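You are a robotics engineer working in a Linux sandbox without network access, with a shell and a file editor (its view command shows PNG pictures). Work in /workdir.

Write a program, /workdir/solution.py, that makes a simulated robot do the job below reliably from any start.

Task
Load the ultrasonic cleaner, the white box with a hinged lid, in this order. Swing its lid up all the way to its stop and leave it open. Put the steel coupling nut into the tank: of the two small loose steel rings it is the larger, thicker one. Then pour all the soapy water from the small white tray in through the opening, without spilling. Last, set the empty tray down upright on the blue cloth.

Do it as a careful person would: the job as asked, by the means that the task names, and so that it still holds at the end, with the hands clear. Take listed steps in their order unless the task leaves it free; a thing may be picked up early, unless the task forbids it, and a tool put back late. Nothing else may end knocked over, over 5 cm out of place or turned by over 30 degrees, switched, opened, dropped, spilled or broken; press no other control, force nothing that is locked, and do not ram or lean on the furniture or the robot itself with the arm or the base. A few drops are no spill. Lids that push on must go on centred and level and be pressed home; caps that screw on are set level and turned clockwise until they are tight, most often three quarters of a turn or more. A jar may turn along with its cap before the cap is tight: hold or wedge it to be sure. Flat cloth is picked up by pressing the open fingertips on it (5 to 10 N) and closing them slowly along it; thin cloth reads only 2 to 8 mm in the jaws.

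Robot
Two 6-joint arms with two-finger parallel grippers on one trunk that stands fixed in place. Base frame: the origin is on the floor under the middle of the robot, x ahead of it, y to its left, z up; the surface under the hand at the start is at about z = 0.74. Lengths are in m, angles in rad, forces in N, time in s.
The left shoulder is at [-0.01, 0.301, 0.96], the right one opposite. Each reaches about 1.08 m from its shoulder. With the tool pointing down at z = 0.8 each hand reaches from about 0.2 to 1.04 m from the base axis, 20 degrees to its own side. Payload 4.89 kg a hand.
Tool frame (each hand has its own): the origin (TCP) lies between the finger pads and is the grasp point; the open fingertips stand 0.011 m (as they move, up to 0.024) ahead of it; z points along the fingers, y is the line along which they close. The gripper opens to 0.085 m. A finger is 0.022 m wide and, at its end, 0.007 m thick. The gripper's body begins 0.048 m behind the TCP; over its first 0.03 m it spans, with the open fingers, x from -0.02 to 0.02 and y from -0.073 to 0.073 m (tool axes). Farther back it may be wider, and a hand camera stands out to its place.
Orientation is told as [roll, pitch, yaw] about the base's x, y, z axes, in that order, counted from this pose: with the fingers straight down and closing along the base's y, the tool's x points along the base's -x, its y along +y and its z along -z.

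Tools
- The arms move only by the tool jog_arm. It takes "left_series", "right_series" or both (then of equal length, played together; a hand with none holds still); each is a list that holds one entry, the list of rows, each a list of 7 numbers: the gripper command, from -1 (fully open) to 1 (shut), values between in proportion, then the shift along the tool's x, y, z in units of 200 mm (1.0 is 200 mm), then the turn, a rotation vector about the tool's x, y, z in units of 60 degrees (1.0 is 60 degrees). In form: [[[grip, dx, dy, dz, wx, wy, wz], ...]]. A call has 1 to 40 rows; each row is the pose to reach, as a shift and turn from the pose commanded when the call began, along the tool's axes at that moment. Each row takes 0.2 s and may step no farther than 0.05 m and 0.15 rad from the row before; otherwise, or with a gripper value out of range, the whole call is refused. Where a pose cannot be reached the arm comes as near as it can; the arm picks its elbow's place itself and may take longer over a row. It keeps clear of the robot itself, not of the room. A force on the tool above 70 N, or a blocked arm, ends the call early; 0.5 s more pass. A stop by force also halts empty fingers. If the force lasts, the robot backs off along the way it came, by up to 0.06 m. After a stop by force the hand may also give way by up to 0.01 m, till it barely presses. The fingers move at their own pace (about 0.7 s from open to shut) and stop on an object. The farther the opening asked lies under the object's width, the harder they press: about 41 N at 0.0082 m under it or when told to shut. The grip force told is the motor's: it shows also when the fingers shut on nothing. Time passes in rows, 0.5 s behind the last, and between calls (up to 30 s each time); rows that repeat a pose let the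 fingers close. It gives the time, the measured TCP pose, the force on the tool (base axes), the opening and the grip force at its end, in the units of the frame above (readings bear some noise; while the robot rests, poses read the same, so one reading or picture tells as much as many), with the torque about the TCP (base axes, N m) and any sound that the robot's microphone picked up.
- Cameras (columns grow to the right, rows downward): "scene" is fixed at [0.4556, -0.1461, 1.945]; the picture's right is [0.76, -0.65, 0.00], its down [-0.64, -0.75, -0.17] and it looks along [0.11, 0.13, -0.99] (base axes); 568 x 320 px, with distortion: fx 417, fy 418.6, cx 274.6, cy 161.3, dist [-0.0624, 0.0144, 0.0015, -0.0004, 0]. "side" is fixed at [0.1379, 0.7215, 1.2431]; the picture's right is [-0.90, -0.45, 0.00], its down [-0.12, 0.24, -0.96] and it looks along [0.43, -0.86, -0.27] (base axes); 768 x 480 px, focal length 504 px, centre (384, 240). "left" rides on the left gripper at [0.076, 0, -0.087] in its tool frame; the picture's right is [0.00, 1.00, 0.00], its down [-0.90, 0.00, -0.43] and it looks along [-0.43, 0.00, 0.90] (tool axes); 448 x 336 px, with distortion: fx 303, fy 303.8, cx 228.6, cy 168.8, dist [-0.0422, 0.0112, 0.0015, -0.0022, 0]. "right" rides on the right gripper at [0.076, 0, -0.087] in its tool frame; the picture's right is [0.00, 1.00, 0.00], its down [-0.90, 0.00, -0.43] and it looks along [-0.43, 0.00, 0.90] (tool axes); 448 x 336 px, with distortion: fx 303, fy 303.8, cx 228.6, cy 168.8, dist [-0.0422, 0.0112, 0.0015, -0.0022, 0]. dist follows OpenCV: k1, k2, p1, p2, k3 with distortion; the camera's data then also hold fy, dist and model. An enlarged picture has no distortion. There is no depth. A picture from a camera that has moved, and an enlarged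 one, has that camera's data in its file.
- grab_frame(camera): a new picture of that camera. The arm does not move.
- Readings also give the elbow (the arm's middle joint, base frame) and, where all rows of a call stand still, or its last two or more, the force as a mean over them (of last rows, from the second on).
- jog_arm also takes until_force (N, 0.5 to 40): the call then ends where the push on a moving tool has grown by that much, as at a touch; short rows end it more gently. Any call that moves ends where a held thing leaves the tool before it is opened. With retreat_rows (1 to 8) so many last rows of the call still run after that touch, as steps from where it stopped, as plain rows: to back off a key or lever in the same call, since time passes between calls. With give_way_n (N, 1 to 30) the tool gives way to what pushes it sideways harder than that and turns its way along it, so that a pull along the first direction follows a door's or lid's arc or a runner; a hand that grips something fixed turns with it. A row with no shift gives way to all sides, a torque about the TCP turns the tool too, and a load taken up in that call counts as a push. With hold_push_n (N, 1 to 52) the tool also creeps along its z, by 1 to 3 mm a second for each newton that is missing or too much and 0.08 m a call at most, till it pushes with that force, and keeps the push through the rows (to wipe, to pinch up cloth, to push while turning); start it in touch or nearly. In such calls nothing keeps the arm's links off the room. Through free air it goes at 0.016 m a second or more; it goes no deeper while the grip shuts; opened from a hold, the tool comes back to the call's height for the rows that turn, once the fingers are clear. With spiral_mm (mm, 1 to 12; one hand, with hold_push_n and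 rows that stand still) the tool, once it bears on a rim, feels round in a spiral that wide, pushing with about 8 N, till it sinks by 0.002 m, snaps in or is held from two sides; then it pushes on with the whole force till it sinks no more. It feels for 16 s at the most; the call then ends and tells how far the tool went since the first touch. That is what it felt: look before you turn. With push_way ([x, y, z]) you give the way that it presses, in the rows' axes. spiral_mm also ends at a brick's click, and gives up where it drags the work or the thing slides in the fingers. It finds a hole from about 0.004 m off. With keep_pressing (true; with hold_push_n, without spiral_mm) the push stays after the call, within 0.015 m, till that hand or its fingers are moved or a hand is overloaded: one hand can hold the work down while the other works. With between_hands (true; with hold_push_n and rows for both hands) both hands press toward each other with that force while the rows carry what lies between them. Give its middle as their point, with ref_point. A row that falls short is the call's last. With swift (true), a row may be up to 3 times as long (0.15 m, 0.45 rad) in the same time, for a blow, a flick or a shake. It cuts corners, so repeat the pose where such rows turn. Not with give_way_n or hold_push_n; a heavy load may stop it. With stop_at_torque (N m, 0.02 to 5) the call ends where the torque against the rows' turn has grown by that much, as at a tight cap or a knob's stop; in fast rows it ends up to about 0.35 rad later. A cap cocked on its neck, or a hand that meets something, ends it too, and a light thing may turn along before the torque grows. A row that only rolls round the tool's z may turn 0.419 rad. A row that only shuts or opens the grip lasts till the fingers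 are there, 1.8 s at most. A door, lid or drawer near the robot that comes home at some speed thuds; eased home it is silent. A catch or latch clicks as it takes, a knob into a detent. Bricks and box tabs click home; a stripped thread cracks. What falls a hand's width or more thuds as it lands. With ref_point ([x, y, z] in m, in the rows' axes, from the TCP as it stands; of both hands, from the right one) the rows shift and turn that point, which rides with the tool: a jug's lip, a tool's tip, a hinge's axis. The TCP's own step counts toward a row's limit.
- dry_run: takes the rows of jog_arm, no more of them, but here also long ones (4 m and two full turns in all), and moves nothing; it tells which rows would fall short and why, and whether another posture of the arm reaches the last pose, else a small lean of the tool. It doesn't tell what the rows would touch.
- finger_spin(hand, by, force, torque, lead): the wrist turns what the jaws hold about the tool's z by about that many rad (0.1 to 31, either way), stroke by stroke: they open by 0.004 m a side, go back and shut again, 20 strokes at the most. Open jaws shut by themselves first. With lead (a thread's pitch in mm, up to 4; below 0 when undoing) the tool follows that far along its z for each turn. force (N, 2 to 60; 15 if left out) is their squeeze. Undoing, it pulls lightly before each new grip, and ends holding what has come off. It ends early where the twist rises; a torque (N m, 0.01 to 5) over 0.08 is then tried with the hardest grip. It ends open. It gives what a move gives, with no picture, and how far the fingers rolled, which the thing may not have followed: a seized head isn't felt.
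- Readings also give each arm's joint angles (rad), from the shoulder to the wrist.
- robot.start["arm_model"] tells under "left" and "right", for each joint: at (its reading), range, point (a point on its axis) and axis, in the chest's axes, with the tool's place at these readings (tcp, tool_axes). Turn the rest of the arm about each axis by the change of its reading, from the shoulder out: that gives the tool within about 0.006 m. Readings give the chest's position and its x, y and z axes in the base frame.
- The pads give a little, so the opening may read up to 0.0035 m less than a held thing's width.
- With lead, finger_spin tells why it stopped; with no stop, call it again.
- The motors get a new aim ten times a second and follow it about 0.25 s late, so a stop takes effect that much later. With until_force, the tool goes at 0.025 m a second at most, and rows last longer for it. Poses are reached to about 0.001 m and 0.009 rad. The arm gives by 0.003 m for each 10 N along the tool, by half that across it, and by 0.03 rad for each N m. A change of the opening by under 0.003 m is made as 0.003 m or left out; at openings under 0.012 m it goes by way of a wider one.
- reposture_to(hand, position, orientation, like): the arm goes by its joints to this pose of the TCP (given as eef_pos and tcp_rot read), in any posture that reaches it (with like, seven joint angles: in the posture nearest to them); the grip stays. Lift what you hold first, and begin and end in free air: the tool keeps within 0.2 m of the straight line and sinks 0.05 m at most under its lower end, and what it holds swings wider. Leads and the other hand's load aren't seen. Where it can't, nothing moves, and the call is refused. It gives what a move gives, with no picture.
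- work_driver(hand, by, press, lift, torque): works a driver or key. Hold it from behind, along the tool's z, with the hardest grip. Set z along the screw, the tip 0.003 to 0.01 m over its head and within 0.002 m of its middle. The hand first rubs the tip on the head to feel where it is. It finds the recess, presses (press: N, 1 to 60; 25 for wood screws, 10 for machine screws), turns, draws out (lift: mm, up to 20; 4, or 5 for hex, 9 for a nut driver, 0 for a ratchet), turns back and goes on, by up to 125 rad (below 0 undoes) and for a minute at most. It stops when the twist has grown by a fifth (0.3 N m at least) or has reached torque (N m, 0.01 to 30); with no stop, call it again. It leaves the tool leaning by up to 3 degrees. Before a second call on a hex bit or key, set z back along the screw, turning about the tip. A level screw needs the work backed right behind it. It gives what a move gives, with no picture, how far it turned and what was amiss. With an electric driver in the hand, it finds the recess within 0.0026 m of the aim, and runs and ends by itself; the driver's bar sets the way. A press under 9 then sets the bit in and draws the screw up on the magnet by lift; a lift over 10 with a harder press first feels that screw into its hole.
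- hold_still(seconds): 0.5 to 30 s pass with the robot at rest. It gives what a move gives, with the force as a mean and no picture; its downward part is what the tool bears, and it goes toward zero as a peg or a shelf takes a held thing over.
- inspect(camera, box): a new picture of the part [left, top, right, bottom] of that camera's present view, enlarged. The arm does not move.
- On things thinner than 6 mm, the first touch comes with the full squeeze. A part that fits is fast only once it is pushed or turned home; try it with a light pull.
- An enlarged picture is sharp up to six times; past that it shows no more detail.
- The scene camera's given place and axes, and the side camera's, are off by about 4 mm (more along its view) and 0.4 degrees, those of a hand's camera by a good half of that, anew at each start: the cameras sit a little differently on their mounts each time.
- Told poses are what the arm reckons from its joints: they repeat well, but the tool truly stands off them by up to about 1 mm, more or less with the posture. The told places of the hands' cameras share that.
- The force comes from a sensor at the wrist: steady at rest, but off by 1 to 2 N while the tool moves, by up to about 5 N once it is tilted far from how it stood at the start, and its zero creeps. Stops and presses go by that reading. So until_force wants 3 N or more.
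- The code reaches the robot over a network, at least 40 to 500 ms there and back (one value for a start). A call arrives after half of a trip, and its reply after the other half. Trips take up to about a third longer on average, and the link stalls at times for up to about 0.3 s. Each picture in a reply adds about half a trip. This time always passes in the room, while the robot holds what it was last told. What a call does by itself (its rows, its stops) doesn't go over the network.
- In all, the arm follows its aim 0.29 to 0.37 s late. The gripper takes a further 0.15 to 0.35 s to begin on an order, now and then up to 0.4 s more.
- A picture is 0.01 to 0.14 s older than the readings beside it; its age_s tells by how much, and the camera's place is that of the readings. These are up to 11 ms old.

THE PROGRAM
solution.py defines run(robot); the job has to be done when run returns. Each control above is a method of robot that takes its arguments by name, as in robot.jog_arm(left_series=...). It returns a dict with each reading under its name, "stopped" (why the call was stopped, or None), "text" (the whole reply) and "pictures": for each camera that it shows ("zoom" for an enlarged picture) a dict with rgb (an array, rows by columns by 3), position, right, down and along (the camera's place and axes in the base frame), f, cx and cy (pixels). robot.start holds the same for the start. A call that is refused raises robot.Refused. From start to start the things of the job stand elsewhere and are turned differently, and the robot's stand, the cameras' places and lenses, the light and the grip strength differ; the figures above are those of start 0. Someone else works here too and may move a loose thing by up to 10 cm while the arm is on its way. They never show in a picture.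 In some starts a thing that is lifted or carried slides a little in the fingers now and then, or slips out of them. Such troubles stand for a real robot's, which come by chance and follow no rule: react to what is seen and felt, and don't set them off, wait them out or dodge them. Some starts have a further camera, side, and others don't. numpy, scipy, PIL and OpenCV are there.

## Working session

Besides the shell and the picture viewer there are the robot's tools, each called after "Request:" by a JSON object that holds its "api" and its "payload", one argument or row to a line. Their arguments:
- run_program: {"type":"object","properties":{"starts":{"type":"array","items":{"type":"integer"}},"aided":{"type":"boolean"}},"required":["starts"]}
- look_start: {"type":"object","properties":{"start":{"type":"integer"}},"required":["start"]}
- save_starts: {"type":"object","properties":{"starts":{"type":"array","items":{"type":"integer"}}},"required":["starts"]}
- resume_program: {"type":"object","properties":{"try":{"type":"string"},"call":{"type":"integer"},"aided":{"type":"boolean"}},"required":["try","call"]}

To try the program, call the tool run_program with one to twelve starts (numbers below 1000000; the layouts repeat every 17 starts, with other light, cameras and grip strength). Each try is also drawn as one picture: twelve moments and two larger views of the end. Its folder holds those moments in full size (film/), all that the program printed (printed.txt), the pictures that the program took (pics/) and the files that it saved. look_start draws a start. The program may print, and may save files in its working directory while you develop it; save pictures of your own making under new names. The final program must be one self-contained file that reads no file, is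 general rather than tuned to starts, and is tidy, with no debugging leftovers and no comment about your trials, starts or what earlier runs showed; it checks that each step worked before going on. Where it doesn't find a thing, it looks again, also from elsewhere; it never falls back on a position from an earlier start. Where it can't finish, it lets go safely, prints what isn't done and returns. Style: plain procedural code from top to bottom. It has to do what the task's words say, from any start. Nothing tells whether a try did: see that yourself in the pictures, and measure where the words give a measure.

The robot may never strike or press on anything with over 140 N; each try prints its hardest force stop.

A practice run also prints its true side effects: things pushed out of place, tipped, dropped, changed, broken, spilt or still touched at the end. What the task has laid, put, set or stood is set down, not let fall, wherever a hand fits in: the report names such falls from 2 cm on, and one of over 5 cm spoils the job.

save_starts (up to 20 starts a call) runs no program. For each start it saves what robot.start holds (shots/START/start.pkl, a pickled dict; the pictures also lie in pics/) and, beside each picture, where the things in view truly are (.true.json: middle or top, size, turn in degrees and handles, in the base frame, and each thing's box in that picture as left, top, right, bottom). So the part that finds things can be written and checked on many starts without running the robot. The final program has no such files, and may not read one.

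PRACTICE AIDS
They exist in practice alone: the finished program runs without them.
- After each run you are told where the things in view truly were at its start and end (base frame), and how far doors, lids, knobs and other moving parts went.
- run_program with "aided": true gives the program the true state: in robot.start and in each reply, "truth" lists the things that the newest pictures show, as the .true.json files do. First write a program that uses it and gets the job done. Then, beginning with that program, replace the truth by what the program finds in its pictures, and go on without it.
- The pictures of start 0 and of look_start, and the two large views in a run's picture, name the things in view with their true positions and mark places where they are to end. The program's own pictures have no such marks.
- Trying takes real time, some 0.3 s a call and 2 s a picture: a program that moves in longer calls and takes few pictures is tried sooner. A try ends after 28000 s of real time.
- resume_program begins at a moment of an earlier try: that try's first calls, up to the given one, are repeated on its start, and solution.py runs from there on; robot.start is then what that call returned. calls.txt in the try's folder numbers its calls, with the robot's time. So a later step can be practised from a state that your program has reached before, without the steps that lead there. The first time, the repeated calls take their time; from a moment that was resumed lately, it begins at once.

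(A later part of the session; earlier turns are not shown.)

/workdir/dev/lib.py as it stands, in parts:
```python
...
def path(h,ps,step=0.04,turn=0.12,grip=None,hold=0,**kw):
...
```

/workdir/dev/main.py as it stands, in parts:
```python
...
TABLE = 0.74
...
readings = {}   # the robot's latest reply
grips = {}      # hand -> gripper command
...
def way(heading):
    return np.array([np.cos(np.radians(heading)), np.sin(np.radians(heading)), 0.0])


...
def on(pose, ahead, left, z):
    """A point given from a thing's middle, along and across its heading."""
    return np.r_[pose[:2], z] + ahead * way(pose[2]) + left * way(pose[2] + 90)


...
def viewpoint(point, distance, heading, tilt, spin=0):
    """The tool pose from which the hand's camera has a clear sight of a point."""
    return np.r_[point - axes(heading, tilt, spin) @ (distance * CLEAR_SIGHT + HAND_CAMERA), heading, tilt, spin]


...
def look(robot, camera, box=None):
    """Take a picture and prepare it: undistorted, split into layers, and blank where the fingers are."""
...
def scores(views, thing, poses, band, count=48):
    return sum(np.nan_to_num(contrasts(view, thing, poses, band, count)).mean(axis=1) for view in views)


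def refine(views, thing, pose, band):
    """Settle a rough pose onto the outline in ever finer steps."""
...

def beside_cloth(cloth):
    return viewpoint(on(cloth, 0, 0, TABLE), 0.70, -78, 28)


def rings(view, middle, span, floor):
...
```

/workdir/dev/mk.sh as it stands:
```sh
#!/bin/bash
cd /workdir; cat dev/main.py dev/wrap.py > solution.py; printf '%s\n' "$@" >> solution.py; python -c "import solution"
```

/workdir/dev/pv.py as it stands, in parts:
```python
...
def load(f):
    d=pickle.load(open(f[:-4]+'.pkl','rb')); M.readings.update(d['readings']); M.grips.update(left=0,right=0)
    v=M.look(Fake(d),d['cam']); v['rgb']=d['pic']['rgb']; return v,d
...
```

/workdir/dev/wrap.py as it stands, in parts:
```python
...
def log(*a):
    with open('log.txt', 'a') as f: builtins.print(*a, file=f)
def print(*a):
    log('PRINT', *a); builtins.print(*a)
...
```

```bash
cd /workdir; for d in runs/01[4-9]*; do echo $d $(grep -m1 'left t.*locate<empty_tray' $d/log.txt | cut -c1-170); done; grep -h 'PRINT' runs/01[4-9]*/log.txt | sort | uniq -c; grep -B3 -A12 -m1 'locate<empty_tray' runs/011_start10/log.txt | cut -c1-200; ls dev
```

```text
runs/014_start102 left t 121.9 locate<empty_tray 24 [0.421, 0.465, 1.2149] F [-0.1, 1.3, 0.7] o 0.0852 0.0 q [-0.76 -0.25 1.59 0.99 1.22 -2.4 ]
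runs/014_start111 left t 158.4 locate<empty_tray 24 [0.4207, 0.4613, 1.214] F [0.1, 0.0, 1.0] o 0.0853 0.1 q [-0.76 -0.25 1.59 0.99 1.22 -2.39]
runs/014_start117 left t 121.3 locate<empty_tray 24 [0.4164, 0.4613, 1.2148] F [1.0, -1.5, -0.2] o 0.0851 0.2 q [-0.76 -0.26 1.6 0.99 1.23 -2.39]
runs/015_start10 left t 260.3 locate<empty_tray 21 [0.3936, 0.4028, 1.215] F [0.3, -0.2, -0.6] o 0.0852 0.1 q [-0.72 -0.44 1.73 1.04 1.14 -2.14]
runs/015_start13 left t 151.3 locate<empty_tray 21 [0.3446, 0.4031, 1.2142] F [0.5, -1.8, -0.8] o 0.0851 0.2 q [-0.85 -0.55 1.76 0.91 1.18 -2.27]
runs/015_start5 left t 249.6 locate<empty_tray 21 [0.2879, 0.4629, 1.215] F [-1.0, -0.9, 0.2] o 0.0853 0.1 q [-1.19 -0.58 1.75 0.75 1.31 -2.61]
runs/015_start6 left t 231.5 locate<empty_tray 21 [0.3917, 0.5066, 1.214] F [-0.8, -0.4, -0.5] o 0.0853 0.0 q [-0.94 -0.31 1.64 0.97 1.22 -2.37]
runs/016_start10 left t 129.5 locate<empty_tray 21 [0.3955, 0.4026, 1.2143] F [0.3, -0.1, -0.3] o 0.0852 0.0 q [-0.72 -0.43 1.73 1.04 1.15 -2.13]
runs/016_start102 left t 124.1 locate<empty_tray 21 [0.3451, 0.4672, 1.2154] F [-0.2, 0.9, 0.5] o 0.0852 0.1 q [-1. -0.47 1.71 0.89 1.23 -2.42]
runs/016_start105 left t 134.3 locate<empty_tray 21 [0.3891, 0.4536, 1.2144] F [0.8, 0.3, 0.0] o 0.0847 0.1 q [-0.85 -0.39 1.69 0.99 1.19 -2.27]
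runs/016_start111 left t 131.0 locate<empty_tray 21 [0.345, 0.4507, 1.2143] F [0.2, 0.4, 0.9] o 0.0853 0.1 q [-0.96 -0.49 1.73 0.9 1.22 -2.38]
runs/016_start117 left t 122.7 locate<empty_tray 21 [0.3387, 0.4529, 1.2142] F [1.3, -1.8, -0.5] o 0.0851 0.1 q [-0.99 -0.49 1.73 0.87 1.23 -2.41]
runs/017_start10
runs/017_start16
runs/018_start1 left t 159.2 locate<empty_tray 21 [0.3419, 0.4537, 1.2154] F [0.1, 0.9, 0.5] o 0.0851 0.1 q [-0.98 -0.49 1.72 0.88 1.23 -2.4 ]
runs/018_start11 left t 181.6 locate<empty_tray 21 [0.2919, 0.4073, 1.2155] F [0.8, -0.4, -0.8] o 0.0848 0.1 q [-1.06 -0.65 1.78 0.74 1.26 -2.47]
runs/018_start12 left t 203.3 locate<empty_tray 21 [0.3898, 0.4564, 1.2148] F [0.3, -0.5, 0.2] o 0.0852 0.1 q [-0.85 -0.39 1.69 0.99 1.19 -2.27]
runs/018_start7 left t 159.7 locate<empty_tray 21 [0.3917, 0.4571, 1.2152] F [0.3, -1.2, -1.4] o 0.0851 0.1 q [-0.85 -0.38 1.68 0.99 1.18 -2.27]
runs/019_start1 left t 139.6 locate<empty_tray 21 [0.3427, 0.4529, 1.2146] F [-0.2, 1.0, -0.6] o 0.0851 0.1 q [-0.98 -0.49 1.73 0.88 1.23 -2.4 ]
runs/019_start3 left t 141.0 locate<empty_tray 21 [0.3925, 0.4588, 1.2144] F [-0.2, 0.3, -0.4] o 0.0852 0.0 q [-0.86 -0.38 1.68 1. 1.18 -2.28]
runs/019_start9 left t 141.9 locate<empty_tray 21 [0.3386, 0.4517, 1.2149] F [0.2, 2.5, 0.9] o 0.0851 0.1 q [-0.99 -0.5 1.73 0.87 1.23 -2.41]
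     18 PRINT Done: the lid is up, the nut and the water are in the tank, and the tray stands on the cloth.
      1 PRINT Stopped, because the right hand cannot reach where it has to go. Not done: pour all the water into the tank; stand the empty tray on the cloth.
     14 PRINT The nut slipped out of the fingers; looking for it.
      7 PRINT The tray slipped out of the fingers; looking for it.
      1 PRINT [  0.727  -0.156   0.812 -21.431  25.    180.   ] [(0.033, np.float64(-0.0002)), (90, 0.0101, True), (-90, 0.0112, True), (180, 0.0302, False)]
      1 PRINT [  0.727  -0.156   0.812 -21.431  25.    180.   ] [(0.04, np.float64(-0.0003)), (90, 0.009, True), (-90, 0.0103, True), (180, 0.0225, True)]
      1 PRINT [  0.824  -0.255   0.812 -22.747  31.6   180.   ] [(0.033, np.float64(0.0007)), (90, 0.0047, True), (-90, 0.0142, True), (180, 0.0067, True)]
      1 PRINT [  0.824  -0.255   0.812 -22.747  31.6   180.   ] [(0.04, np.float64(0.0001)), (90, 0.0038, True), (-90, 0.0147, True), (180, 0.0063, True)]
PIC p016_left rough_poses
PIC p017_right rough_poses
SHOWS cloth True band 0.024 view 0.88/0.50 good 1.00 pose [ 0.47   0.046 -0.527] off [ 3.3 -1.8]
  left t 129.2 locate<empty_tray 24 [0.4705, 0.4115, 1.2145] F [0.3, 0.1, -0.8] o 0.0852 0.1 q [-0.57 -0.18  1.55  1.09  1.17 -2.2 ] 
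PIC p018_left locate
SHOWS cloth True band 0.000 view 1.00/0.60 good 1.00 pose [ 0.467  0.051 87.823] off [0.5 2.6]
PIC p019_scene rough_poses
PIC p020_left rough_poses
PIC p021_right rough_poses
SHOWS tray True band 0.012 view 1.00/0.50 good 0.94 pose [ 0.595 -0.289 -1.601] off [ 0.5 -2.3]
  right t 134.5 locate<pick_tray 10 [0.5759, -0.2888, 1.0632] F [-0.3, -0.1, 0.2] o 0.0848 0.0 q [-0.01  0.07  1.7   1.77  1.57  0.02] 
PIC p022_right locate
SHOWS tray True band 0.000 view 1.00/0.60 good 1.00 pose [ 0.595 -0.288 -1.198] off [ 0.1 -0.8]
TRAY_GRASPS [[-1.  1.]
 [-1. -1.]]
  right t 137.3 pick_tray<empty_tray 8 [0.5169, -0.2441, 0.882] F [0.6, 0.5, 2.9] o 0.0352 0.1 q [0.14 0.2  2.48 3.29 1.67 0.14] 
data.py
e1.py
e2.py
e3.py
e4.py
e5.py
e6.py
e7.py
ev.py
kin.py
lib.py
main.py
main_v1.py
mk.sh
mo.py
mont.py
pv.py
rect.py
see.py
stat.py
v.png
wrap.py
```

```bash
cd /workdir; for d in 014_start102 014_start111 014_start117 016_start10 016_start102 016_start105 016_start111 016_start117 018_start11 018_start12 019_start9; do echo == $d; awk '/^  right t/{last=$4" "$3" z="$8" o="$14" g="$15} /INHAND soapy/{s=$0; sub(/.*tray/,"",s); if (s!=p) print last, s; p=s} /^(TAKE|LOWER|PRINT|DROP)/{print}' runs/$d/log.txt | tail -22 | cut -c1-120; done 2>&1 | head -210
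```

```text
== 014_start102
TAKE True
LOWER 0.0
TAKE True
rise<pick_tray 139.1 z=0.795] o=0.0027 g=24.8  [ -0.5 -42.3  16.6] 5.0 0
rise<pick_tray 143.7 z=0.933] o=0.0027 g=24.5  [ -0.1 -41.7  17.1] 5.0 1
pour<empty_tray 151.3 z=0.9329] o=0.0027 g=24.6  [  1.6 -42.1  20.6] 88.0 1
pour<empty_tray 157.1 z=0.9378] o=0.0027 g=24.1  [  2.1 -43.1  19.9] 88.0 35
pour<empty_tray 162.9 z=0.9577] o=0.0027 g=24.2  [  2.5 -42.8  19.7] 88.0 69
pour<empty_tray 170.9 z=0.9645] o=0.0027 g=23.7  [  2.2 -42.   19.5] -91.0 105
pour<empty_tray 176.9 z=0.9327] o=0.0027 g=23.8  [  1.8 -42.5  20.1] 88.0 0
pour<empty_tray 176.9 z=0.9327] o=0.0027 g=23.8  [  1.9 -42.6  20.2] 88.0 0
set_on_cloth<empty_tray 184.3 z=0.934] o=0.0027 g=24.3  [  5.7 -42.3  25.3] 60.0 1
set_on_cloth<empty_tray 187.3 z=0.8099] o=0.0027 g=24.5  [  5.6 -42.   25.2] 60.0 1
lower<set_on_cloth 190.9 z=0.7879] o=0.0027 g=24.0  [  5.4 -41.9  25.3] 60.0 1
LOWER 0.0129
PRINT Done: the lid is up, the nut and the water are in the tank, and the tray stands on the cloth.
== 014_start111
TAKE True
PRINT The nut slipped out of the fingers; looking for it.
TAKE True
LOWER 0.0005
TAKE True
rise<pick_tray 176.6 z=0.7945] o=0.0027 g=26.7  [-2.3 42.8 18. ] 150.0 0
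rise<pick_tray 181.4 z=0.9333] o=0.0027 g=26.2  [-2.1 42.5 19. ] 150.0 0
pour<empty_tray 188.2 z=0.9339] o=0.0027 g=26.6  [ 0.2 41.8 21.9] 89.0 0
pour<empty_tray 194.2 z=0.9369] o=0.0027 g=26.8  [ 0.4 42.  21.8] 88.0 35
pour<empty_tray 200.2 z=0.9585] o=0.0027 g=26.5  [ 0.4 42.2 21.6] 88.0 70
pour<empty_tray 208.3 z=0.9641] o=0.0027 g=25.6  [ 0.4 42.4 22.5] -92.0 105
pour<empty_tray 214.5 z=0.9331] o=0.0027 g=26.1  [-3.5 42.6 25.7] 89.0 2
set_on_cloth<empty_tray 221.3 z=0.933] o=0.0027 g=25.9  [-3.1 43.1 26. ] 170.0 2
set_on_cloth<empty_tray 224.7 z=0.8099] o=0.0027 g=25.6  [-3.5 42.9 25.8] 170.0 3
lower<set_on_cloth 228.7 z=0.785] o=0.0027 g=26.1  [-3.3 42.3 25.5] 170.0 2
LOWER 0.01
PRINT Done: the lid is up, the nut and the water are in the tank, and the tray stands on the cloth.
== 014_start117
TAKE True
LOWER 0.0004
TAKE True
rise<pick_tray 140.2 z=0.7951] o=0.0029 g=19.2  [  2.8 -42.8  16.2] -104.0 1
rise<pick_tray 144.9 z=0.9327] o=0.0029 g=19.7  [  3.2 -43.   15.8] -104.0 1
pour<empty_tray 151.4 z=0.9335] o=0.0029 g=20.0  [  5.3 -42.1  18.9] -91.0 1
pour<empty_tray 157.3 z=0.937] o=0.0029 g=19.3  [  4.8 -42.7  18.2] -91.0 34
pour<empty_tray 163.2 z=0.9579] o=0.0029 g=18.7  [  4.3 -42.9  18.3] -90.0 69
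pour<empty_tray 171.4 z=0.9639] o=0.0029 g=19.0  [  4.5 -42.9  18.5] 89.0 104
pour<empty_tray 177.5 z=0.9332] o=0.0029 g=19.0  [  4.6 -42.7  19. ] -91.0 1
pour<empty_tray 177.5 z=0.9332] o=0.0029 g=19.0  [  4.5 -42.7  19.1] -91.0 1
set_on_cloth<empty_tray 185.2 z=0.9324] o=0.0029 g=20.0  [ 10.3 -42.6  27.3] -120.0 3
set_on_cloth<empty_tray 188.5 z=0.8106] o=0.0029 g=19.2  [ 10.7 -42.5  26.5] -120.0 3
lower<set_on_cloth 191.6 z=0.7935] o=0.0032 g=19.6  [ 10.5 -42.5  26.4] -120.0 3
LOWER 0.0185
PRINT Done: the lid is up, the nut and the water are in the tank, and the tray stands on the cloth.
== 016_start10
TAKE True
LOWER 0.0073
TAKE True
rise<pick_tray 148.7 z=0.7953] o=0.0029 g=37.8  [  2.9 -42.   14.3] -1.0 0
rise<pick_tray 153.6 z=0.9332] o=0.0029 g=38.1  [  3.  -42.4  14.1] -1.0 0
carry_over<pour 162.2 z=0.9324] o=0.0029 g=37.6  [  2.6 -42.9  14.4] 88.0 0
pour<empty_tray 169.8 z=0.9373] o=0.0029 g=37.9  [  2.7 -43.   14.4] 88.0 35
pour<empty_tray 176.0 z=0.9581] o=0.0029 g=37.9  [  3.2 -42.8  14.6] 89.0 70
pour<empty_tray 184.3 z=0.9641] o=0.0029 g=37.2  [  3.  -42.9  14.1] -92.0 105
pour<empty_tray 190.7 z=0.9331] o=0.0029 g=37.6  [  2.6 -42.8  14.3] 88.0 0
pour<empty_tray 190.7 z=0.9331] o=0.0029 g=37.6  [  2.7 -42.8  14.2] 88.0 0
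carry_over<set_on_cloth 199.6 z=0.9316] o=0.0029 g=37.9  [  5.7 -42.6  18.8] 60.0 1
set_on_cloth<empty_tray 203.8 z=0.8106] o=0.0029 g=37.2  [  6.2 -42.4  18.4] 60.0 1
lower<set_on_cloth 208.4 z=0.7813] o=0.0029 g=37.5  [  5.5 -42.7  18.6] 60.0 1
LOWER 0.0063
PRINT Done: the lid is up, the nut and the water are in the tank, and the tray stands on the cloth.
== 016_start102
TAKE True
LOWER 0.0005
TAKE True
rise<pick_tray 141.2 z=0.7949] o=0.0027 g=24.1  [  0.1 -41.7  16.8] 5.0 0
rise<pick_tray 145.8 z=0.9331] o=0.0027 g=24.5  [  1.8 -42.   19.5] 5.0 1
carry_over<pour 153.3 z=0.9333] o=0.0027 g=24.8  [  1.5 -42.7  19.9] 88.0 0
pour<empty_tray 159.8 z=0.9378] o=0.0027 g=24.7  [  1.5 -42.8  19.7] 89.0 35
pour<empty_tray 165.6 z=0.9578] o=0.0027 g=23.9  [  0.1 -42.1  22.1] 88.0 70
pour<empty_tray 173.6 z=0.9646] o=0.0027 g=23.9  [ -3.7 -42.6  23.4] -92.0 102
pour<empty_tray 179.6 z=0.9328] o=0.0027 g=23.6  [ -3.9 -42.8  24.5] 88.0 3
carry_over<set_on_cloth 187.8 z=0.9325] o=0.0027 g=23.9  [ -4.1 -42.   24.3] 60.0 3
set_on_cloth<empty_tray 190.9 z=0.8097] o=0.0027 g=23.9  [ -4.2 -42.2  24.2] 60.0 3
lower<set_on_cloth 194.9 z=0.7828] o=0.0027 g=24.6  [ -3.8 -41.9  23.5] 60.0 3
LOWER 0.0078
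PRINT Done: the lid is up, the nut and the water are in the tank, and the tray stands on the cloth.
== 016_start105
TAKE True
LOWER 0.0007
TAKE True
rise<pick_tray 156.1 z=0.795] o=0.0027 g=16.3  [  6.7 -42.9  12.3] -100.0 1
rise<pick_tray 161.3 z=0.9323] o=0.0027 g=16.8  [  6.8 -42.7  12.6] -100.0 1
carry_over<pour 168.7 z=0.9327] o=0.0027 g=16.7  [  7.5 -42.7  12.8] -92.0 0
pour<empty_tray 176.7 z=0.9377] o=0.0027 g=16.7  [  6.6 -42.7  12.9] -92.0 35
pour<empty_tray 183.2 z=0.9581] o=0.0027 g=16.1  [  6.6 -42.1  13.1] -91.0 70
pour<empty_tray 191.8 z=0.9642] o=0.0027 g=16.4  [  6.5 -43.   12.6] 87.0 105
pour<empty_tray 198.4 z=0.9333] o=0.0027 g=16.2  [  7.3 -42.5  12.4] -92.0 0
pour<empty_tray 198.4 z=0.9333] o=0.0027 g=16.2  [  7.4 -42.5  12.4] -92.0 0
carry_over<set_on_cloth 207.8 z=0.9324] o=0.0027 g=16.4  [ 10.1 -42.7  16.7] -120.0 2
set_on_cloth<empty_tray 212.6 z=0.81] o=0.0027 g=16.5  [  9.8 -42.8  17.3] -120.0 3
lower<set_on_cloth 217.4 z=0.7806] o=0.0027 g=16.5  [  8.9 -42.3  15.5] -120.0 0
LOWER 0.0056
PRINT Done: the lid is up, the nut and the water are in the tank, and the tray stands on the cloth.
== 016_start111
TAKE True
LOWER 0.0001
TAKE True
rise<pick_tray 149.2 z=0.7949] o=0.0027 g=25.8  [-1.9 42.6 18.4] 150.0 0
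rise<pick_tray 154.0 z=0.9331] o=0.0027 g=26.7  [-1.7 42.9 18.3] 150.0 0
carry_over<pour 160.8 z=0.933] o=0.0027 g=26.2  [-2.1 42.5 17.4] 89.0 0
pour<empty_tray 167.8 z=0.9377] o=0.0027 g=26.7  [-2.3 42.9 18.5] 89.0 35
pour<empty_tray 173.8 z=0.9578] o=0.0027 g=26.7  [-3.6 42.3 20.6] 89.0 71
pour<empty_tray 181.9 z=0.9639] o=0.0027 g=26.2  [-3.8 42.8 20.9] -90.0 106
pour<empty_tray 188.1 z=0.9336] o=0.0027 g=25.9  [-4.  42.1 20.8] 89.0 1
carry_over<set_on_cloth 195.5 z=0.9327] o=0.0027 g=26.0  [-3.2 43.  20.4] 170.0 1
set_on_cloth<empty_tray 199.1 z=0.8098] o=0.0027 g=26.5  [-3.8 42.5 20.5] 170.0 1
lower<set_on_cloth 203.8 z=0.7768] o=0.0027 g=25.9  [-3.5 42.7 20.6] 170.0 0
LOWER 0.0018
PRINT Done: the lid is up, the nut and the water are in the tank, and the tray stands on the cloth.
== 016_start117
TAKE True
LOWER 0.0004
TAKE True
rise<pick_tray 141.5 z=0.7948] o=0.0029 g=19.5  [  3.1 -42.7  14.8] -104.0 0
rise<pick_tray 146.2 z=0.9325] o=0.0029 g=19.9  [  2.8 -42.9  14.4] -104.0 1
carry_over<pour 152.7 z=0.9344] o=0.0029 g=20.4  [  2.3 -42.4  14.7] -91.0 0
pour<empty_tray 159.6 z=0.9374] o=0.0029 g=19.3  [  2.4 -42.7  14.6] -91.0 35
pour<empty_tray 165.6 z=0.9584] o=0.0029 g=19.5  [ -0.4 -42.1  19.9] -91.0 71
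pour<empty_tray 173.7 z=0.9643] o=0.0029 g=19.0  [ -6.4 -42.3  23.3] 86.0 103
pour<empty_tray 179.8 z=0.9333] o=0.0029 g=19.0  [ -5.9 -42.4  24.1] -91.0 2
pour<empty_tray 179.8 z=0.9333] o=0.0029 g=19.0  [ -6.4 -42.4  23.3] -91.0 2
carry_over<set_on_cloth 188.2 z=0.9309] o=0.0029 g=18.6  [ -6.3 -43.2  24. ] -120.0 2
set_on_cloth<empty_tray 191.8 z=0.8102] o=0.0029 g=19.2  [ -7.3 -42.6  23.8] -120.0 2
lower<set_on_cloth 196.3 z=0.7785] o=0.0029 g=19.6  [ -6.6 -41.8  24.4] -120.0 1
LOWER 0.0035
PRINT Done: the lid is up, the nut and the water are in the tank, and the tray stands on the cloth.
== 018_start11
TAKE True
LOWER 0.0008
TAKE True
PRINT The tray slipped out of the fingers; looking for it.
TAKE True
carry_over<pour 239.0 z=0.9327] o=0.0028 g=16.6  [ 4.9 43.4 15.7] -90.0 1
carry_over<pour 242.6 z=0.9333] o=0.0028 g=16.5  [ 5.2 43.5 16.3] -91.0 1
pour<empty_tray 268.5 z=0.933] o=0.0028 g=16.1  [ 1.7 43.  20.7] -90.0 0
carry_over<set_on_cloth 275.4 z=0.9335] o=0.0028 g=16.2  [ 2.9 43.3 24.2] -10.0 0
carry_over<set_on_cloth 278.2 z=0.9324] o=0.0028 g=16.3  [ 3.9 42.7 24.6] -10.0 0
LOWER 0.0091
PRINT Done: the lid is up, the nut and the water are in the tank, and the tray stands on the cloth.
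== 018_start12
TAKE True
LOWER 0.0003
TAKE True
carry_over<pour 245.2 z=0.9322] o=0.0027 g=30.5  [ 10.5 -41.9  21. ] -92.0 7
carry_over<pour 249.7 z=0.9336] o=0.0027 g=30.3  [ 10.5 -42.8  21.5] -92.0 6
pour<empty_tray 277.5 z=0.9332] o=0.0027 g=30.0  [  8.4 -41.9  27.6] -92.0 5
carry_over<set_on_cloth 287.2 z=0.9354] o=0.0027 g=30.0  [  8.1 -42.2  27.6] -120.0 5
carry_over<set_on_cloth 291.2 z=0.9331] o=0.0027 g=29.8  [  8.2 -42.4  27.3] -120.0 6
LOWER 0.0197
PRINT Done: the lid is up, the nut and the water are in the tank, and the tray stands on the cloth.
== 019_start9
TAKE True
LOWER 0.0004
TAKE True
DROP 12 [0.5225, -0.2452, 0.9014]
PRINT The tray slipped out of the fingers; looking for it.
TAKE True
carry_over<pour 216.4 z=0.9339] o=0.0028 g=37.3  [ 2.3 42.9 15.5] 89.0 0
pour<empty_tray 244.6 z=0.934] o=0.0028 g=36.3  [ 1.6 42.7 27. ] 89.0 4
DROP 18 [0.419, 0.0522, 0.9325]
PRINT The tray slipped out of the fingers; looking for it.
TAKE True
rise<pick_tray 280.9 z=0.9322] o=0.0028 g=36.7  [ 5.  42.3 18.7] 164.0 1
carry_over<set_on_cloth 284.8 z=0.9338] o=0.0028 g=36.9  [ 5.7 41.8 18.9] 170.0 1
LOWER 0.007
PRINT Done: the lid is up, the nut and the water are in the tank, and the tray stands on the cloth.
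```

```bash
cd /workdir; cp dev/main.py dev/main_v2.py; python - <<'E'
p='/workdir/dev/main.py'
s=open(p).read()
s=s.replace('''def beside_cloth(cloth):
    return viewpoint(on(cloth, 0, 0, TABLE), 0.70, -78, 28)
''','''def beside_cloth(cloth):
    """A view of cloth and cleaner from the left, far enough ahead that the arm's blue shoulder hides neither."""
    return viewpoint(np.array([max(cloth[0], 0.46) + 0.06, cloth[1], TABLE]), 0.70, -78, 28)
''')
open(p,'w').write(s)
E
dev/mk.sh
```

```text
(no output)
```

Request:
{"api": "run_program", "payload": {
  "starts": [203,11,214],
  "aided": true
}}

```text
start 203: the program ran to its end; ended at 231 s after 92 calls; force stops 0; side effects: none; picture: runs/021_start203/film.png
truly, at the start (base frame, m): ultrasonic cleaner lid middle [0.712, -0.146, 0.867], turned to -0.0 degrees (shut 0.0, open 100.0); coupling nut middle [0.848, 0.092, 0.748], turned -90.0 degrees; ultrasonic cleaner middle [0.721, -0.144, 0.802], turned -92.0 degrees; soapy water tray middle [0.486, -0.202, 0.761], turned 84.0 degrees; wiping cloth middle [0.367, 0.148, 0.741], its own corners [[0.245, 0.274, 0.741], [0.24, 0.035, 0.741], [0.481, 0.028, 0.741], [0.486, 0.267, 0.741]], 100% lying open
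truly, at the end (base frame, m): ultrasonic cleaner lid middle [0.845, -0.149, 0.981], turned to 100.0 degrees (shut 0.0, open 100.0); coupling nut middle [0.731, -0.156, 0.789], turned -108.0 degrees; ultrasonic cleaner middle [0.721, -0.144, 0.802], turned -92.0 degrees; soapy water tray middle [0.362, 0.153, 0.762], turned 60.0 degrees; wiping cloth middle [0.367, 0.148, 0.741], its own corners [[0.245, 0.274, 0.741], [0.24, 0.035, 0.741], [0.481, 0.028, 0.741], [0.486, 0.267, 0.741]], 100% lying open; front organiser lid middle [0.647, 0.527, 0.896], turned to -0.0 degrees (shut 0.0, open 100.0); lid middle [0.54, 0.61, 0.829], turned -90.0 degrees; second organiser lid middle [0.704, 0.527, 0.896], turned to -0.0 degrees (shut 0.0, open 100.0); lid middle [0.54, 0.69, 0.829], turned -90.0 degrees; centring ring middle [0.645, 0.475, 0.832], turned 30.0 degrees; centring ring middle [0.647, 0.423, 0.832], turned 70.0 degrees; third organiser lid middle [0.761, 0.527, 0.896], turned to -0.0 degrees (shut 0.0, open 100.0)
truly, parts that move: ultrasonic cleaner lid turns from 0 (shut) to 100 (open) degrees: -0 at the start, -0 to 100 on the way, 100 at the end; front organiser lid turns from 0 (shut) to 100 (open) degrees: -0 at the start, -0 to -0 on the way, -0 at the end; lower rod holder bolt turns from 0 (shut) to 360 (open) degrees: 0 at the start, 0 to 0 on the way, 0 at the end; lower rod holder slides from 0 (shut) to 170 (open) mm: 0 at the start, 0 to 0 on the way, 0 at the end; ultrasonic cleaner start key slides from 0 (shut) to 2 (open) mm: -0 at the start, -0 to -0 on the way, -0 at the end; upper rod holder bolt turns from 0 (shut) to 360 (open) degrees: 0 at the start, 0 to 0 on the way, 0 at the end; dewar bail turns from -152 (shut) to 152 (open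) degrees: 150.3 at the start, 150.3 to 150.3 on the way, 150.3 at the end; second organiser lid turns from 0 (shut) to 100 (open) degrees: -0 at the start, -0 to -0 on the way, -0 at the end
Done: the lid is up, the nut and the water are in the tank, and the tray stands on the cloth.

start 11: the program ran to its end; ended at 205 s after 94 calls; force stops 0; side effects: none; picture: runs/021_start11/film.png
truly, at the start (base frame, m): ultrasonic cleaner lid middle [0.712, -0.246, 0.867], turned to -0.0 degrees (shut 0.0, open 100.0); coupling nut middle [0.848, -0.007, 0.748], turned -90.0 degrees; ultrasonic cleaner middle [0.721, -0.244, 0.802], turned -91.0 degrees; soapy water tray middle [0.528, -0.231, 0.761], turned -86.0 degrees; wiping cloth middle [0.367, 0.048, 0.741], its own corners [[0.244, 0.174, 0.741], [0.24, -0.065, 0.741], [0.481, -0.072, 0.741], [0.486, 0.167, 0.741]], 100% lying open
truly, at the end (base frame, m): ultrasonic cleaner lid middle [0.845, -0.249, 0.981], turned to 100.0 degrees (shut 0.0, open 100.0); coupling nut middle [0.732, -0.258, 0.789], turned -102.0 degrees; ultrasonic cleaner middle [0.721, -0.244, 0.802], turned -91.0 degrees; soapy water tray middle [0.366, 0.049, 0.762], turned -10.0 degrees; wiping cloth middle [0.367, 0.048, 0.741], its own corners [[0.244, 0.174, 0.741], [0.24, -0.065, 0.741], [0.481, -0.072, 0.741], [0.486, 0.167, 0.741]], 100% lying open; front organiser lid middle [0.647, 0.427, 0.896], turned to -0.0 degrees (shut 0.0, open 100.0); lid middle [0.54, 0.51, 0.829], turned -90.0 degrees; second organiser lid middle [0.704, 0.427, 0.896], turned to -0.0 degrees (shut 0.0, open 100.0); centring ring middle [0.644, 0.375, 0.832], turned 30.0 degrees; lid middle [0.54, 0.59, 0.829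], turned -90.0 degrees; centring ring middle [0.646, 0.323, 0.832], turned 70.0 degrees
truly, parts that move: ultrasonic cleaner lid turns from 0 (shut) to 100 (open) degrees: -0 at the start, -0 to 100 on the way, 100 at the end; front organiser lid turns from 0 (shut) to 100 (open) degrees: -0 at the start, -0 to -0 on the way, -0 at the end; second organiser lid turns from 0 (shut) to 100 (open) degrees: -0 at the start, -0 to -0 on the way, -0 at the end; lower rod holder bolt turns from 0 (shut) to 360 (open) degrees: 0 at the start, 0 to 0 on the way, 0 at the end; lower rod holder slides from 0 (shut) to 170 (open) mm: 0 at the start, 0 to 0 on the way, 0 at the end; ultrasonic cleaner start key slides from 0 (shut) to 2 (open) mm: -0 at the start, -0 to -0 on the way, -0 at the end; upper rod holder bolt turns from 0 (shut) to 360 (open) degrees: 0 at the start, 0 to 0 on the way, 0 at the end; dewar bail turns from -152 (shut) to 152 (open) degrees: 150.3 at the start, 150.3 to 150.3 on the way, 150.3 at the end
Done: the lid is up, the nut and the water are in the tank, and the tray stands on the cloth.

start 214: the program ran to its end; ended at 247 s after 93 calls; force stops 0; side effects: none; picture: runs/021_start214/film.png
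truly, at the start (base frame, m): ultrasonic cleaner lid middle [0.812, -0.246, 0.867], turned to -0.0 degrees (shut 0.0, open 100.0); coupling nut middle [0.948, -0.008, 0.748], turned -90.0 degrees; ultrasonic cleaner middle [0.821, -0.244, 0.802], turned -92.0 degrees; soapy water tray middle [0.595, -0.287, 0.761], turned -1.0 degrees; wiping cloth middle [0.467, 0.048, 0.741], its own corners [[0.344, 0.174, 0.741], [0.34, -0.065, 0.741], [0.581, -0.072, 0.741], [0.586, 0.167, 0.741]], 100% lying open
truly, at the end (base frame, m): ultrasonic cleaner lid middle [0.945, -0.249, 0.981], turned to 100.0 degrees (shut 0.0, open 100.0); coupling nut middle [0.829, -0.262, 0.789], turned -105.0 degrees; ultrasonic cleaner middle [0.821, -0.244, 0.802], turned -92.0 degrees; soapy water tray middle [0.468, 0.048, 0.762], turned 60.0 degrees; wiping cloth middle [0.467, 0.048, 0.741], its own corners [[0.344, 0.174, 0.741], [0.34, -0.065, 0.741], [0.581, -0.072, 0.741], [0.586, 0.167, 0.741]], 100% lying open; front organiser lid middle [0.747, 0.427, 0.896], turned to -0.0 degrees (shut 0.0, open 100.0); lid middle [0.64, 0.51, 0.829], turned -90.0 degrees
truly, parts that move: ultrasonic cleaner lid turns from 0 (shut) to 100 (open) degrees: -0 at the start, -0 to 100 on the way, 100 at the end; lower rod holder bolt turns from 0 (shut) to 360 (open) degrees: 0 at the start, 0 to 0 on the way, 0 at the end; lower rod holder slides from 0 (shut) to 170 (open) mm: 0 at the start, 0 to 0 on the way, 0 at the end; ultrasonic cleaner start key slides from 0 (shut) to 2 (open) mm: -0 at the start, -0 to -0 on the way, -0 at the end; dewar bail turns from -152 (shut) to 152 (open) degrees: 150.3 at the start, 150.3 to 150.3 on the way, 150.3 at the end; front organiser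 lid turns from 0 (shut) to 100 (open) degrees: -0 at the start, -0 to -0 on the way, -0 at the end; second organiser lid turns from 0 (shut) to 100 (open) degrees: -0 at the start, -0 to -0 on the way, -0 at the end; third organiser lid turns from 0 (shut) to 100 (open) degrees: -0 at the start, -0 to -0 on the way, -0 at the end
Done: the lid is up, the nut and the water are in the tank, and the tray stands on the cloth.
```

```bash
cd /workdir; python dev/stat.py 021 | grep -v RINGS | cut -c1-200; for s in 203 11 214; do echo == $s; grep -E 'FITS (cloth|open)|left t.*locate<empty|LOWER|INHAND soapy|TINT' runs/021_start$s/log.txt | uniq | cut -c1-170; done; python - <<'E'
import cv2,glob,numpy as np,re
rows=[]
for s in (203,11,214):
    d='runs/021_start%d/'%s
    L=[l.split()[1:3] for l in open(d+'log.txt') if l.startswith('PIC') and '_left' in l]
    names=[n for n,b in L if b in('locate','carry_over')][-4:]
    rows.append(np.hstack([cv2.imread(d+n+'.png') for n in (names[0],names[1],names[3])]))
cv2.imwrite('dev/v.png',np.vstack(rows))
E
```

```text
LOWER #1                                 n=3 min [(-0.0, '203'), (0.0003, '214')] med 0.0003 max (0.0005, '11')
LOWER #2                                 n=3 min [(0.0009, '203'), (0.0035, '214')] med 0.0035 max (0.0095, '11')
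POUR #1                                  n=3 min [(0.9, '214'), (1.0, '203')] med 1.0 max (1.2, '11')
SHOWS cleaner 0.000 #1 good              n=3 min [(0.88, '11'), (0.88, '203')] med 0.88 max (0.9, '214')
SHOWS cleaner 0.000 #2 good              n=3 min [(0.75, '203'), (0.77, '11')] med 0.77 max (0.77, '214')
SHOWS cleaner 0.018 #1 good              n=3 min [(0.94, '11'), (0.98, '203')] med 0.98 max (0.98, '214')
SHOWS cloth 0.000 #1 good                n=3 min [(1.0, '11'), (1.0, '203')] med 1.0 max (1.0, '214')
SHOWS cloth 0.000 #2 good                n=3 min [(1.0, '11'), (1.0, '203')] med 1.0 max (1.0, '214')
SHOWS cloth 0.024 #1 good                n=3 min [(1.0, '11'), (1.0, '203')] med 1.0 max (1.0, '214')
SHOWS open cleaner 0.005 #1 good         n=3 min [(0.92, '203'), (0.93, '214')] med 0.93 max (0.95, '11')
SHOWS tank 0.007 #1 good                 n=3 min [(1.0, '11'), (1.0, '203')] med 1.0 max (1.0, '214')
SHOWS tray 0.000 #1 good                 n=3 min [(1.0, '11'), (1.0, '203')] med 1.0 max (1.0, '214')
SHOWS tray 0.000 #2 good                 n=3 min [(1.0, '11'), (1.0, '203')] med 1.0 max (1.0, '214')
SHOWS tray 0.000 #3 good                 n=3 min [(1.0, '11'), (1.0, '203')] med 1.0 max (1.0, '214')
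SHOWS tray 0.003 #1 good                 n=3 min [(0.79, '11'), (0.81, '214')] med 0.81 max (1.0, '203')
SHOWS tray 0.012 #1 good                 n=3 min [(0.98, '203'), (1.0, '11')] med 1.0 max (1.0, '214')
== 203
FITS open cleaner n3 from [ 0.721 -0.14 ] best [ 0.721 -0.145 -1.909] [0.46 0.48 0.52] second [ 0.752 -0.145] [0.43 0.29 0.28] off [ 0.1 -0.8]
LOWER -0.0
FITS cloth n3 from [ 0.62 -0.05] best [ 0.378  0.149 -2.59 ] [0.75 0.37 0.  ] second [0.378 0.148] [0.75 0.35 0.01] off [10.5  0.5]
  left t 135.2 locate<empty_tray 21 [0.4436, 0.5058, 1.2148] F [1.0, 0.7, -1.1] o 0.0851 0.1 q [-0.83 -0.22  1.58  1.06  1.18 -2.25] 
FITS cloth n1 from [0.378 0.149] best [ 0.367  0.156 -2.681] [0.99] second [0.366 0.155] [0.99] off [-0.5  7.6]
INSIDE_TINT 0.047
INHAND soapy water tray [  6.6 -43.1  13. ] 88.0 0
FITS open cleaner n3 from [ 0.722 -0.142] best [ 0.716 -0.141 -0.379] [0.36 0.52 0.24] second [ 0.691 -0.167] [0.28 0.23 0.24] off [-5.4  2.8]
  left t 200.0 locate<empty_tray 1 [0.4439, 0.513, 1.2147] F [1.2, 0.5, -1.2] o 0.0851 0.0 q [-0.85 -0.2   1.57  1.05  1.18 -2.27] 
INHAND soapy water tray [  5.7 -42.5  12.6] 88.0 0
FITS cloth n1 from [0.367 0.156] best [ 0.365  0.155 -1.879] [1.] second [0.366 0.155] [1.] off [-1.6  6.7]
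INHAND soapy water tray [  6.7 -41.   12.2] 60.0 0
FITS cloth n3 from [0.365 0.155] best [ 0.367  0.154 87.708] [0.4  0.9  0.19] second [0.36  0.152] [0.28 0.89 0.17] off [0.4 6.1]
LOWER 0.0009
INSIDE_TINT -0.001
== 11
FITS open cleaner n3 from [ 0.717 -0.242] best [ 0.716 -0.249 -1.424] [-0.05  0.35  0.6 ] second [ 0.688 -0.248] [0.2  0.24 0.21] off [-5.5 -5.4]
LOWER 0.0005
FITS cloth n3 from [ 0.62 -0.05] best [ 0.368  0.054 87.479] [0.95 0.39 0.25] second [0.369 0.051] [0.94 0.39 0.25] off [1.  5.8]
  left t 123.8 locate<empty_tray 21 [0.4449, 0.4113, 1.2149] F [0.6, -0.5, -0.4] o 0.0851 0.0 q [-0.64 -0.31  1.66  1.13  1.13 -2.05] 
FITS cloth n1 from [0.368 0.054] best [ 0.364  0.049 -1.764] [0.99] second [0.363 0.049] [0.99] off [-3.   1.1]
INSIDE_TINT 0.083
INHAND soapy water tray [ 5.7 43.  21.5] -92.0 2
FITS open cleaner n3 from [ 0.718 -0.242] best [ 0.723 -0.242 -0.184] [0.26 0.33 0.25] second [ 0.696 -0.266] [0.04 0.27 0.25] off [1.9 2.4]
  left t 180.6 locate<empty_tray 1 [0.4437, 0.4062, 1.2147] F [0.8, -0.3, -0.8] o 0.0851 0.1 q [-0.63 -0.31  1.66  1.13  1.13 -2.04] 
INHAND soapy water tray [ 4.7 43.  20.9] -91.0 1
FITS cloth n1 from [0.364 0.049] best [ 0.364  0.049 88.281] [1.] second [0.364 0.049] [1.] off [-3.4  0.7]
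INHAND soapy water tray [ 5.8 43.  23. ] -10.0 2
FITS cloth n3 from [0.364 0.049] best [ 0.366  0.051 87.617] [0.68 0.97 0.16] second [0.366 0.051] [0.68 0.97 0.16] off [-0.9  3.1]
LOWER 0.0095
INSIDE_TINT 0.034
== 214
FITS open cleaner n3 from [ 0.818 -0.25 ] best [ 0.819 -0.246 -1.883] [0.73 0.5  0.23] second [ 0.863 -0.247] [0.4  0.34 0.13] off [-2.  -1.5]
LOWER 0.0003
FITS cloth n3 from [ 0.62 -0.05] best [ 0.469  0.051 87.937] [1.   0.56 0.31] second [0.469 0.051] [1.   0.54 0.32] off [2.1 3. ]
  left t 146.8 locate<empty_tray 21 [0.4533, 0.4076, 1.2141] F [0.4, 0.4, 0.9] o 0.0851 0.0 q [-0.62 -0.3   1.66  1.15  1.12 -2.03] 
FITS cloth n1 from [0.469 0.051] best [ 0.466  0.044 87.983] [1.] second [0.466 0.044] [1.] off [-0.5 -4.1]
INSIDE_TINT 0.059
INHAND soapy water tray [  5.2 -43.   16.6] 88.0 2
FITS open cleaner n3 from [ 0.818 -0.248] best [ 0.819 -0.245 -0.219] [0.69 0.39 0.18] second [ 0.794 -0.27 ] [0.38 0.28 0.15] off [-1.7 -1. ]
  left t 215.1 locate<empty_tray 1 [0.4503, 0.4018, 1.2153] F [0.8, 0.4, 0.6] o 0.0851 0.0 q [-0.61 -0.3   1.66  1.15  1.13 -2.02] 
INHAND soapy water tray [  2.8 -42.9  18.6] 88.0 2
FITS cloth n1 from [0.466 0.044] best [ 0.466  0.045 88.036] [1.] second [0.466 0.043] [1.] off [-1.2 -2.9]
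INHAND soapy water tray [  2.7 -42.9  17.9] 60.0 2
FITS cloth n3 from [0.466 0.045] best [ 0.468  0.049 -1.444] [0.59 0.95 0.25] second [0.468 0.049] [0.59 0.94 0.25] off [1.3 0.8]
LOWER 0.0035
INSIDE_TINT 0.009
```

View /workdir/dev/v.png

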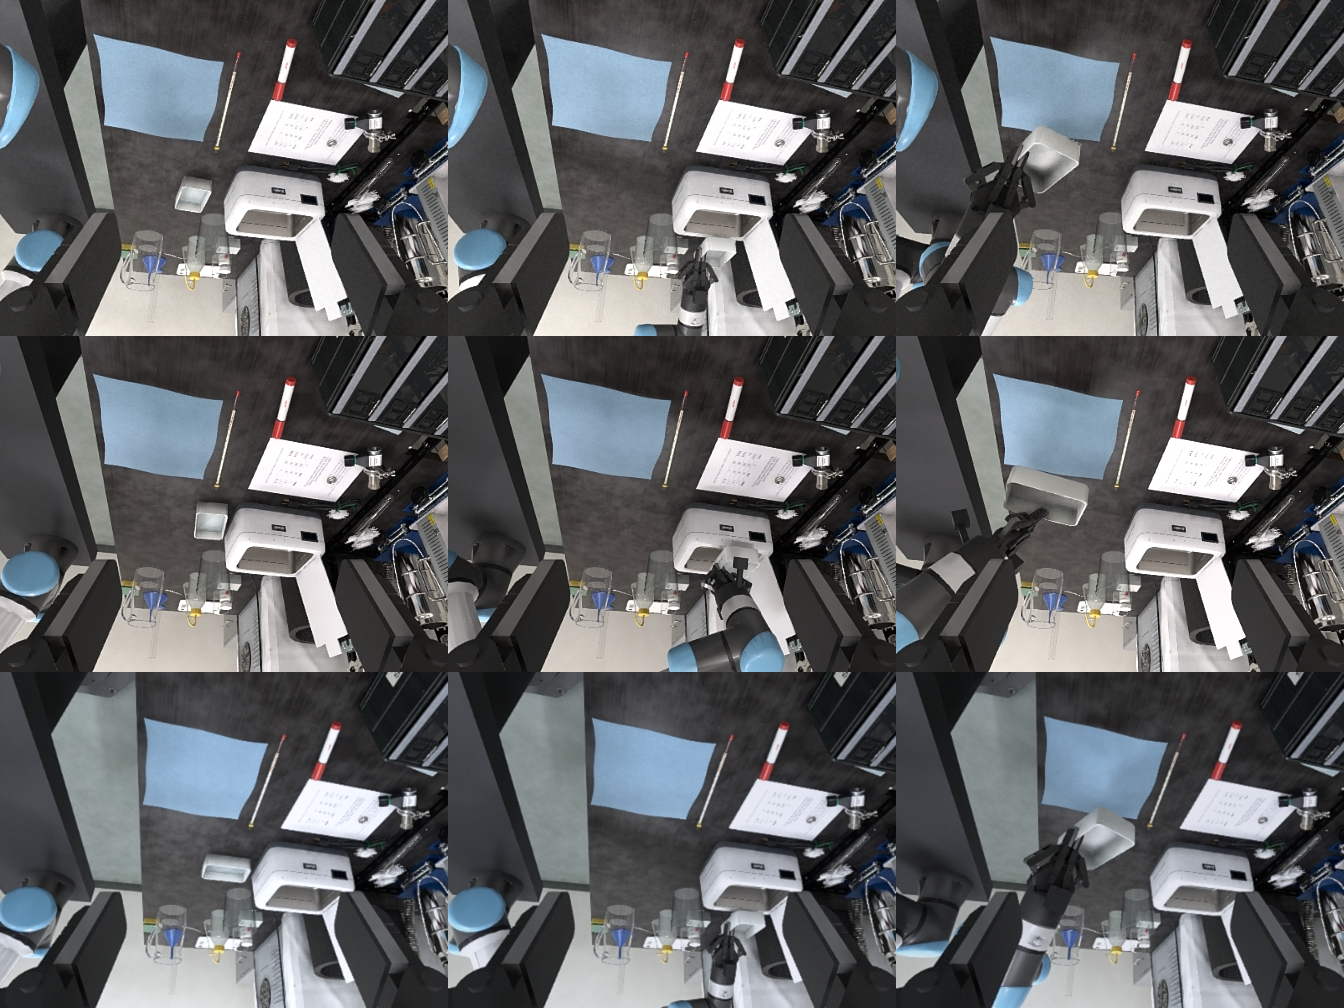

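```bash
cd /workdir; python - <<'E'
import re,glob,numpy as np
for d in sorted(glob.glob('runs/02[01]_*')):
    out=[]
    for l in open(d+'/log.txt'):
        m=re.match(r'FITS open cleaner n3 from \[(.*?)\] best \[(.*?)\] \[(.*?)\] second \[(.*?)\] \[(.*?)\]',l)
        if m:
            a,b,sb,c,sc=[np.array(x.split(),float) for x in m.groups()]
            out.append('best %.2f d%.0f | second %.2f d%.0f'%(sb.sum(),1000*np.linalg.norm(b[:2]-a),sc.sum(),1000*np.linalg.norm(c-a)))
    t=[float(l.split()[1]) for l in open(d+'/log.txt') if l.startswith('INSIDE_TINT')]
    print(d[5:],'   '.join(out),' tint drop %.3f'%(t[0]-t[-1]))
E
```

```text
020_start200 best 1.24 d5 | second 0.88 d40   best 0.85 d3 | second 0.73 d33  tint drop 0.050
020_start201 best 1.43 d9 | second 1.12 d17   best 1.37 d4 | second 0.97 d37  tint drop 0.049
020_start202 best 1.38 d1 | second 0.84 d53   best 1.35 d6 | second 1.01 d29  tint drop 0.054
020_start203 best 1.45 d5 | second 1.01 d36   best 0.90 d9 | second 0.66 d40  tint drop 0.051
020_start204 best 1.37 d4 | second 0.88 d41   best 1.22 d7 | second 0.89 d30  tint drop 0.050
020_start205 best 1.13 d4 | second 0.68 d53   best 1.05 d10 | second 0.87 d29  tint drop 0.053
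020_start206 best 1.15 d9 | second 0.81 d50   best 1.27 d6 | second 0.88 d28  tint drop 0.053
020_start207 best 1.36 d1 | second 0.88 d23   best 1.26 d4 | second 0.84 d33  tint drop 0.049
020_start208 best 1.24 d3 | second 0.76 d39   best 1.16 d6 | second 0.83 d31  tint drop 0.046
020_start209 best 1.62 d4 | second 1.03 d31   best 1.19 d3 | second 0.78 d30  tint drop 0.054
020_start210 best 1.60 d4 | second 1.13 d23   best 1.02 d7 | second 0.73 d31  tint drop 0.054
020_start214 best 1.45 d5 | second 0.91 d43   best 1.19 d4 | second 0.84 d32  tint drop 0.051
021_start11 best 0.90 d7 | second 0.65 d30   best 0.84 d5 | second 0.56 d33  tint drop 0.049
021_start203 best 1.46 d5 | second 1.00 d31   best 1.12 d6 | second 0.75 d40  tint drop 0.048
021_start214 best 1.46 d4 | second 0.87 d45   best 1.26 d3 | second 0.81 d33  tint drop 0.050
```

```bash
cd /workdir; cat > dev/e8.py <<'E'
import sys,glob,pickle,re,numpy as np
sys.path.insert(0,'dev')
import main as M
class R:
    def __init__(s,p): s.p=p
    def grab_frame(s,camera): return dict(pictures={camera:s.p['pic']})
def view(f):
    p=pickle.load(open(f,'rb')); M.readings.update(p['readings']); M.grips.update(left=0,right=0)
    return M.look(R(p),p['cam'])
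rng=np.random.default_rng(0); res={}
for d in sorted(glob.glob('runs/02[01]_*')):
    pics=[]; k=0
    for l in open(d+'/log.txt'):
        if l.startswith('PIC'): pics.append(l.split()[1])
        m=re.match(r'FITS (open cleaner|cloth) n3 from \[(.*?)\] best \[(.*?)\]',l)
        if m and 'carry' in last:
            thing=M.OPEN_CLEANER if m[1]!='cloth' else M.CLOTH; k+=1
            V=[view(d+'/'+n+'.pkl') for n in pics[-3:]]
            best=np.array(m[3].split(),float); exp=np.r_[np.array(m[2].split(),float),best[2]]
            b=thing['coarse']/2
            sc=lambda p: M.scores(V,thing,p[None],b)[0]
            top=sc(best)
            res.setdefault((k,'same'),[]).append(top/sc(M.refine(V,thing,exp,b)))
            for _ in range(12):
                r=rng.uniform(.03,.1); p=exp+np.r_[r*M.way(rng.uniform(0,360))[:2],0]
                res.setdefault((k,'moved'),[]).append((top/max(sc(M.refine(V,thing,p,b)),1e-3),r))
        if l.startswith('PIC'): last=l
for k,v in sorted(res.items()):
    print(k, np.round(sorted(v)[-3:] if k[1]=='same' else sorted(v)[:8],3).tolist(), len(v))
E
python dev/e8.py
```

```text
(1, 'moved') [[1.4, 0.035], [1.497, 0.033], [1.516, 0.04], [1.523, 0.047], [1.583, 0.061], [1.595, 0.035], [1.597, 0.047], [1.619, 0.035]] 180
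(1, 'same') [1.0099999904632568, 1.0299999713897705, 1.0360000133514404] 15
(2, 'moved') [[1.185, 0.03], [1.897, 0.043], [2.182, 0.088], [2.203, 0.086], [2.25, 0.075], [2.251, 0.057], [2.31, 0.035], [2.368, 0.057]] 180
(2, 'same') [1.0219999551773071, 1.0240000486373901, 1.0779999494552612] 15
(3, 'moved') [[1.01, 0.036], [1.012, 0.036], [1.013, 0.031], [1.016, 0.031], [1.024, 0.036], [1.045, 0.035], [1.05, 0.058], [1.055, 0.032]] 180
(3, 'same') [1.0099999904632568, 1.0149999856948853, 1.069000005722046] 15
```

```bash
cd /workdir; sed -i 's/M.refine(V,thing,exp,b)/M.refine(V,thing,exp,0.004)/; s/M.refine(V,thing,p,b)/M.refine(V,thing,p,0.004)/' dev/e8.py; python dev/e8.py
```

```text
(1, 'moved') [[1.618, 0.035], [1.627, 0.035], [1.695, 0.035], [1.72, 0.064], [1.73, 0.04], [1.731, 0.033], [1.763, 0.043], [1.765, 0.073]] 180
(1, 'same') [1.0099999904632568, 1.0130000114440918, 1.0149999856948853] 15
(2, 'moved') [[1.879, 0.043], [2.036, 0.086], [2.039, 0.03], [2.229, 0.057], [2.267, 0.035], [2.354, 0.036], [2.36, 0.043], [2.36, 0.032]] 180
(2, 'same') [1.0110000371932983, 1.027999997138977, 1.128999948501587] 15
(3, 'moved') [[1.545, 0.058], [1.768, 0.094], [2.049, 0.056], [2.111, 0.054], [2.177, 0.031], [2.296, 0.038], [2.464, 0.038], [2.586, 0.087]] 180
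(3, 'same') [1.0709999799728394, 1.0720000267028809, 1.0980000495910645] 15
```

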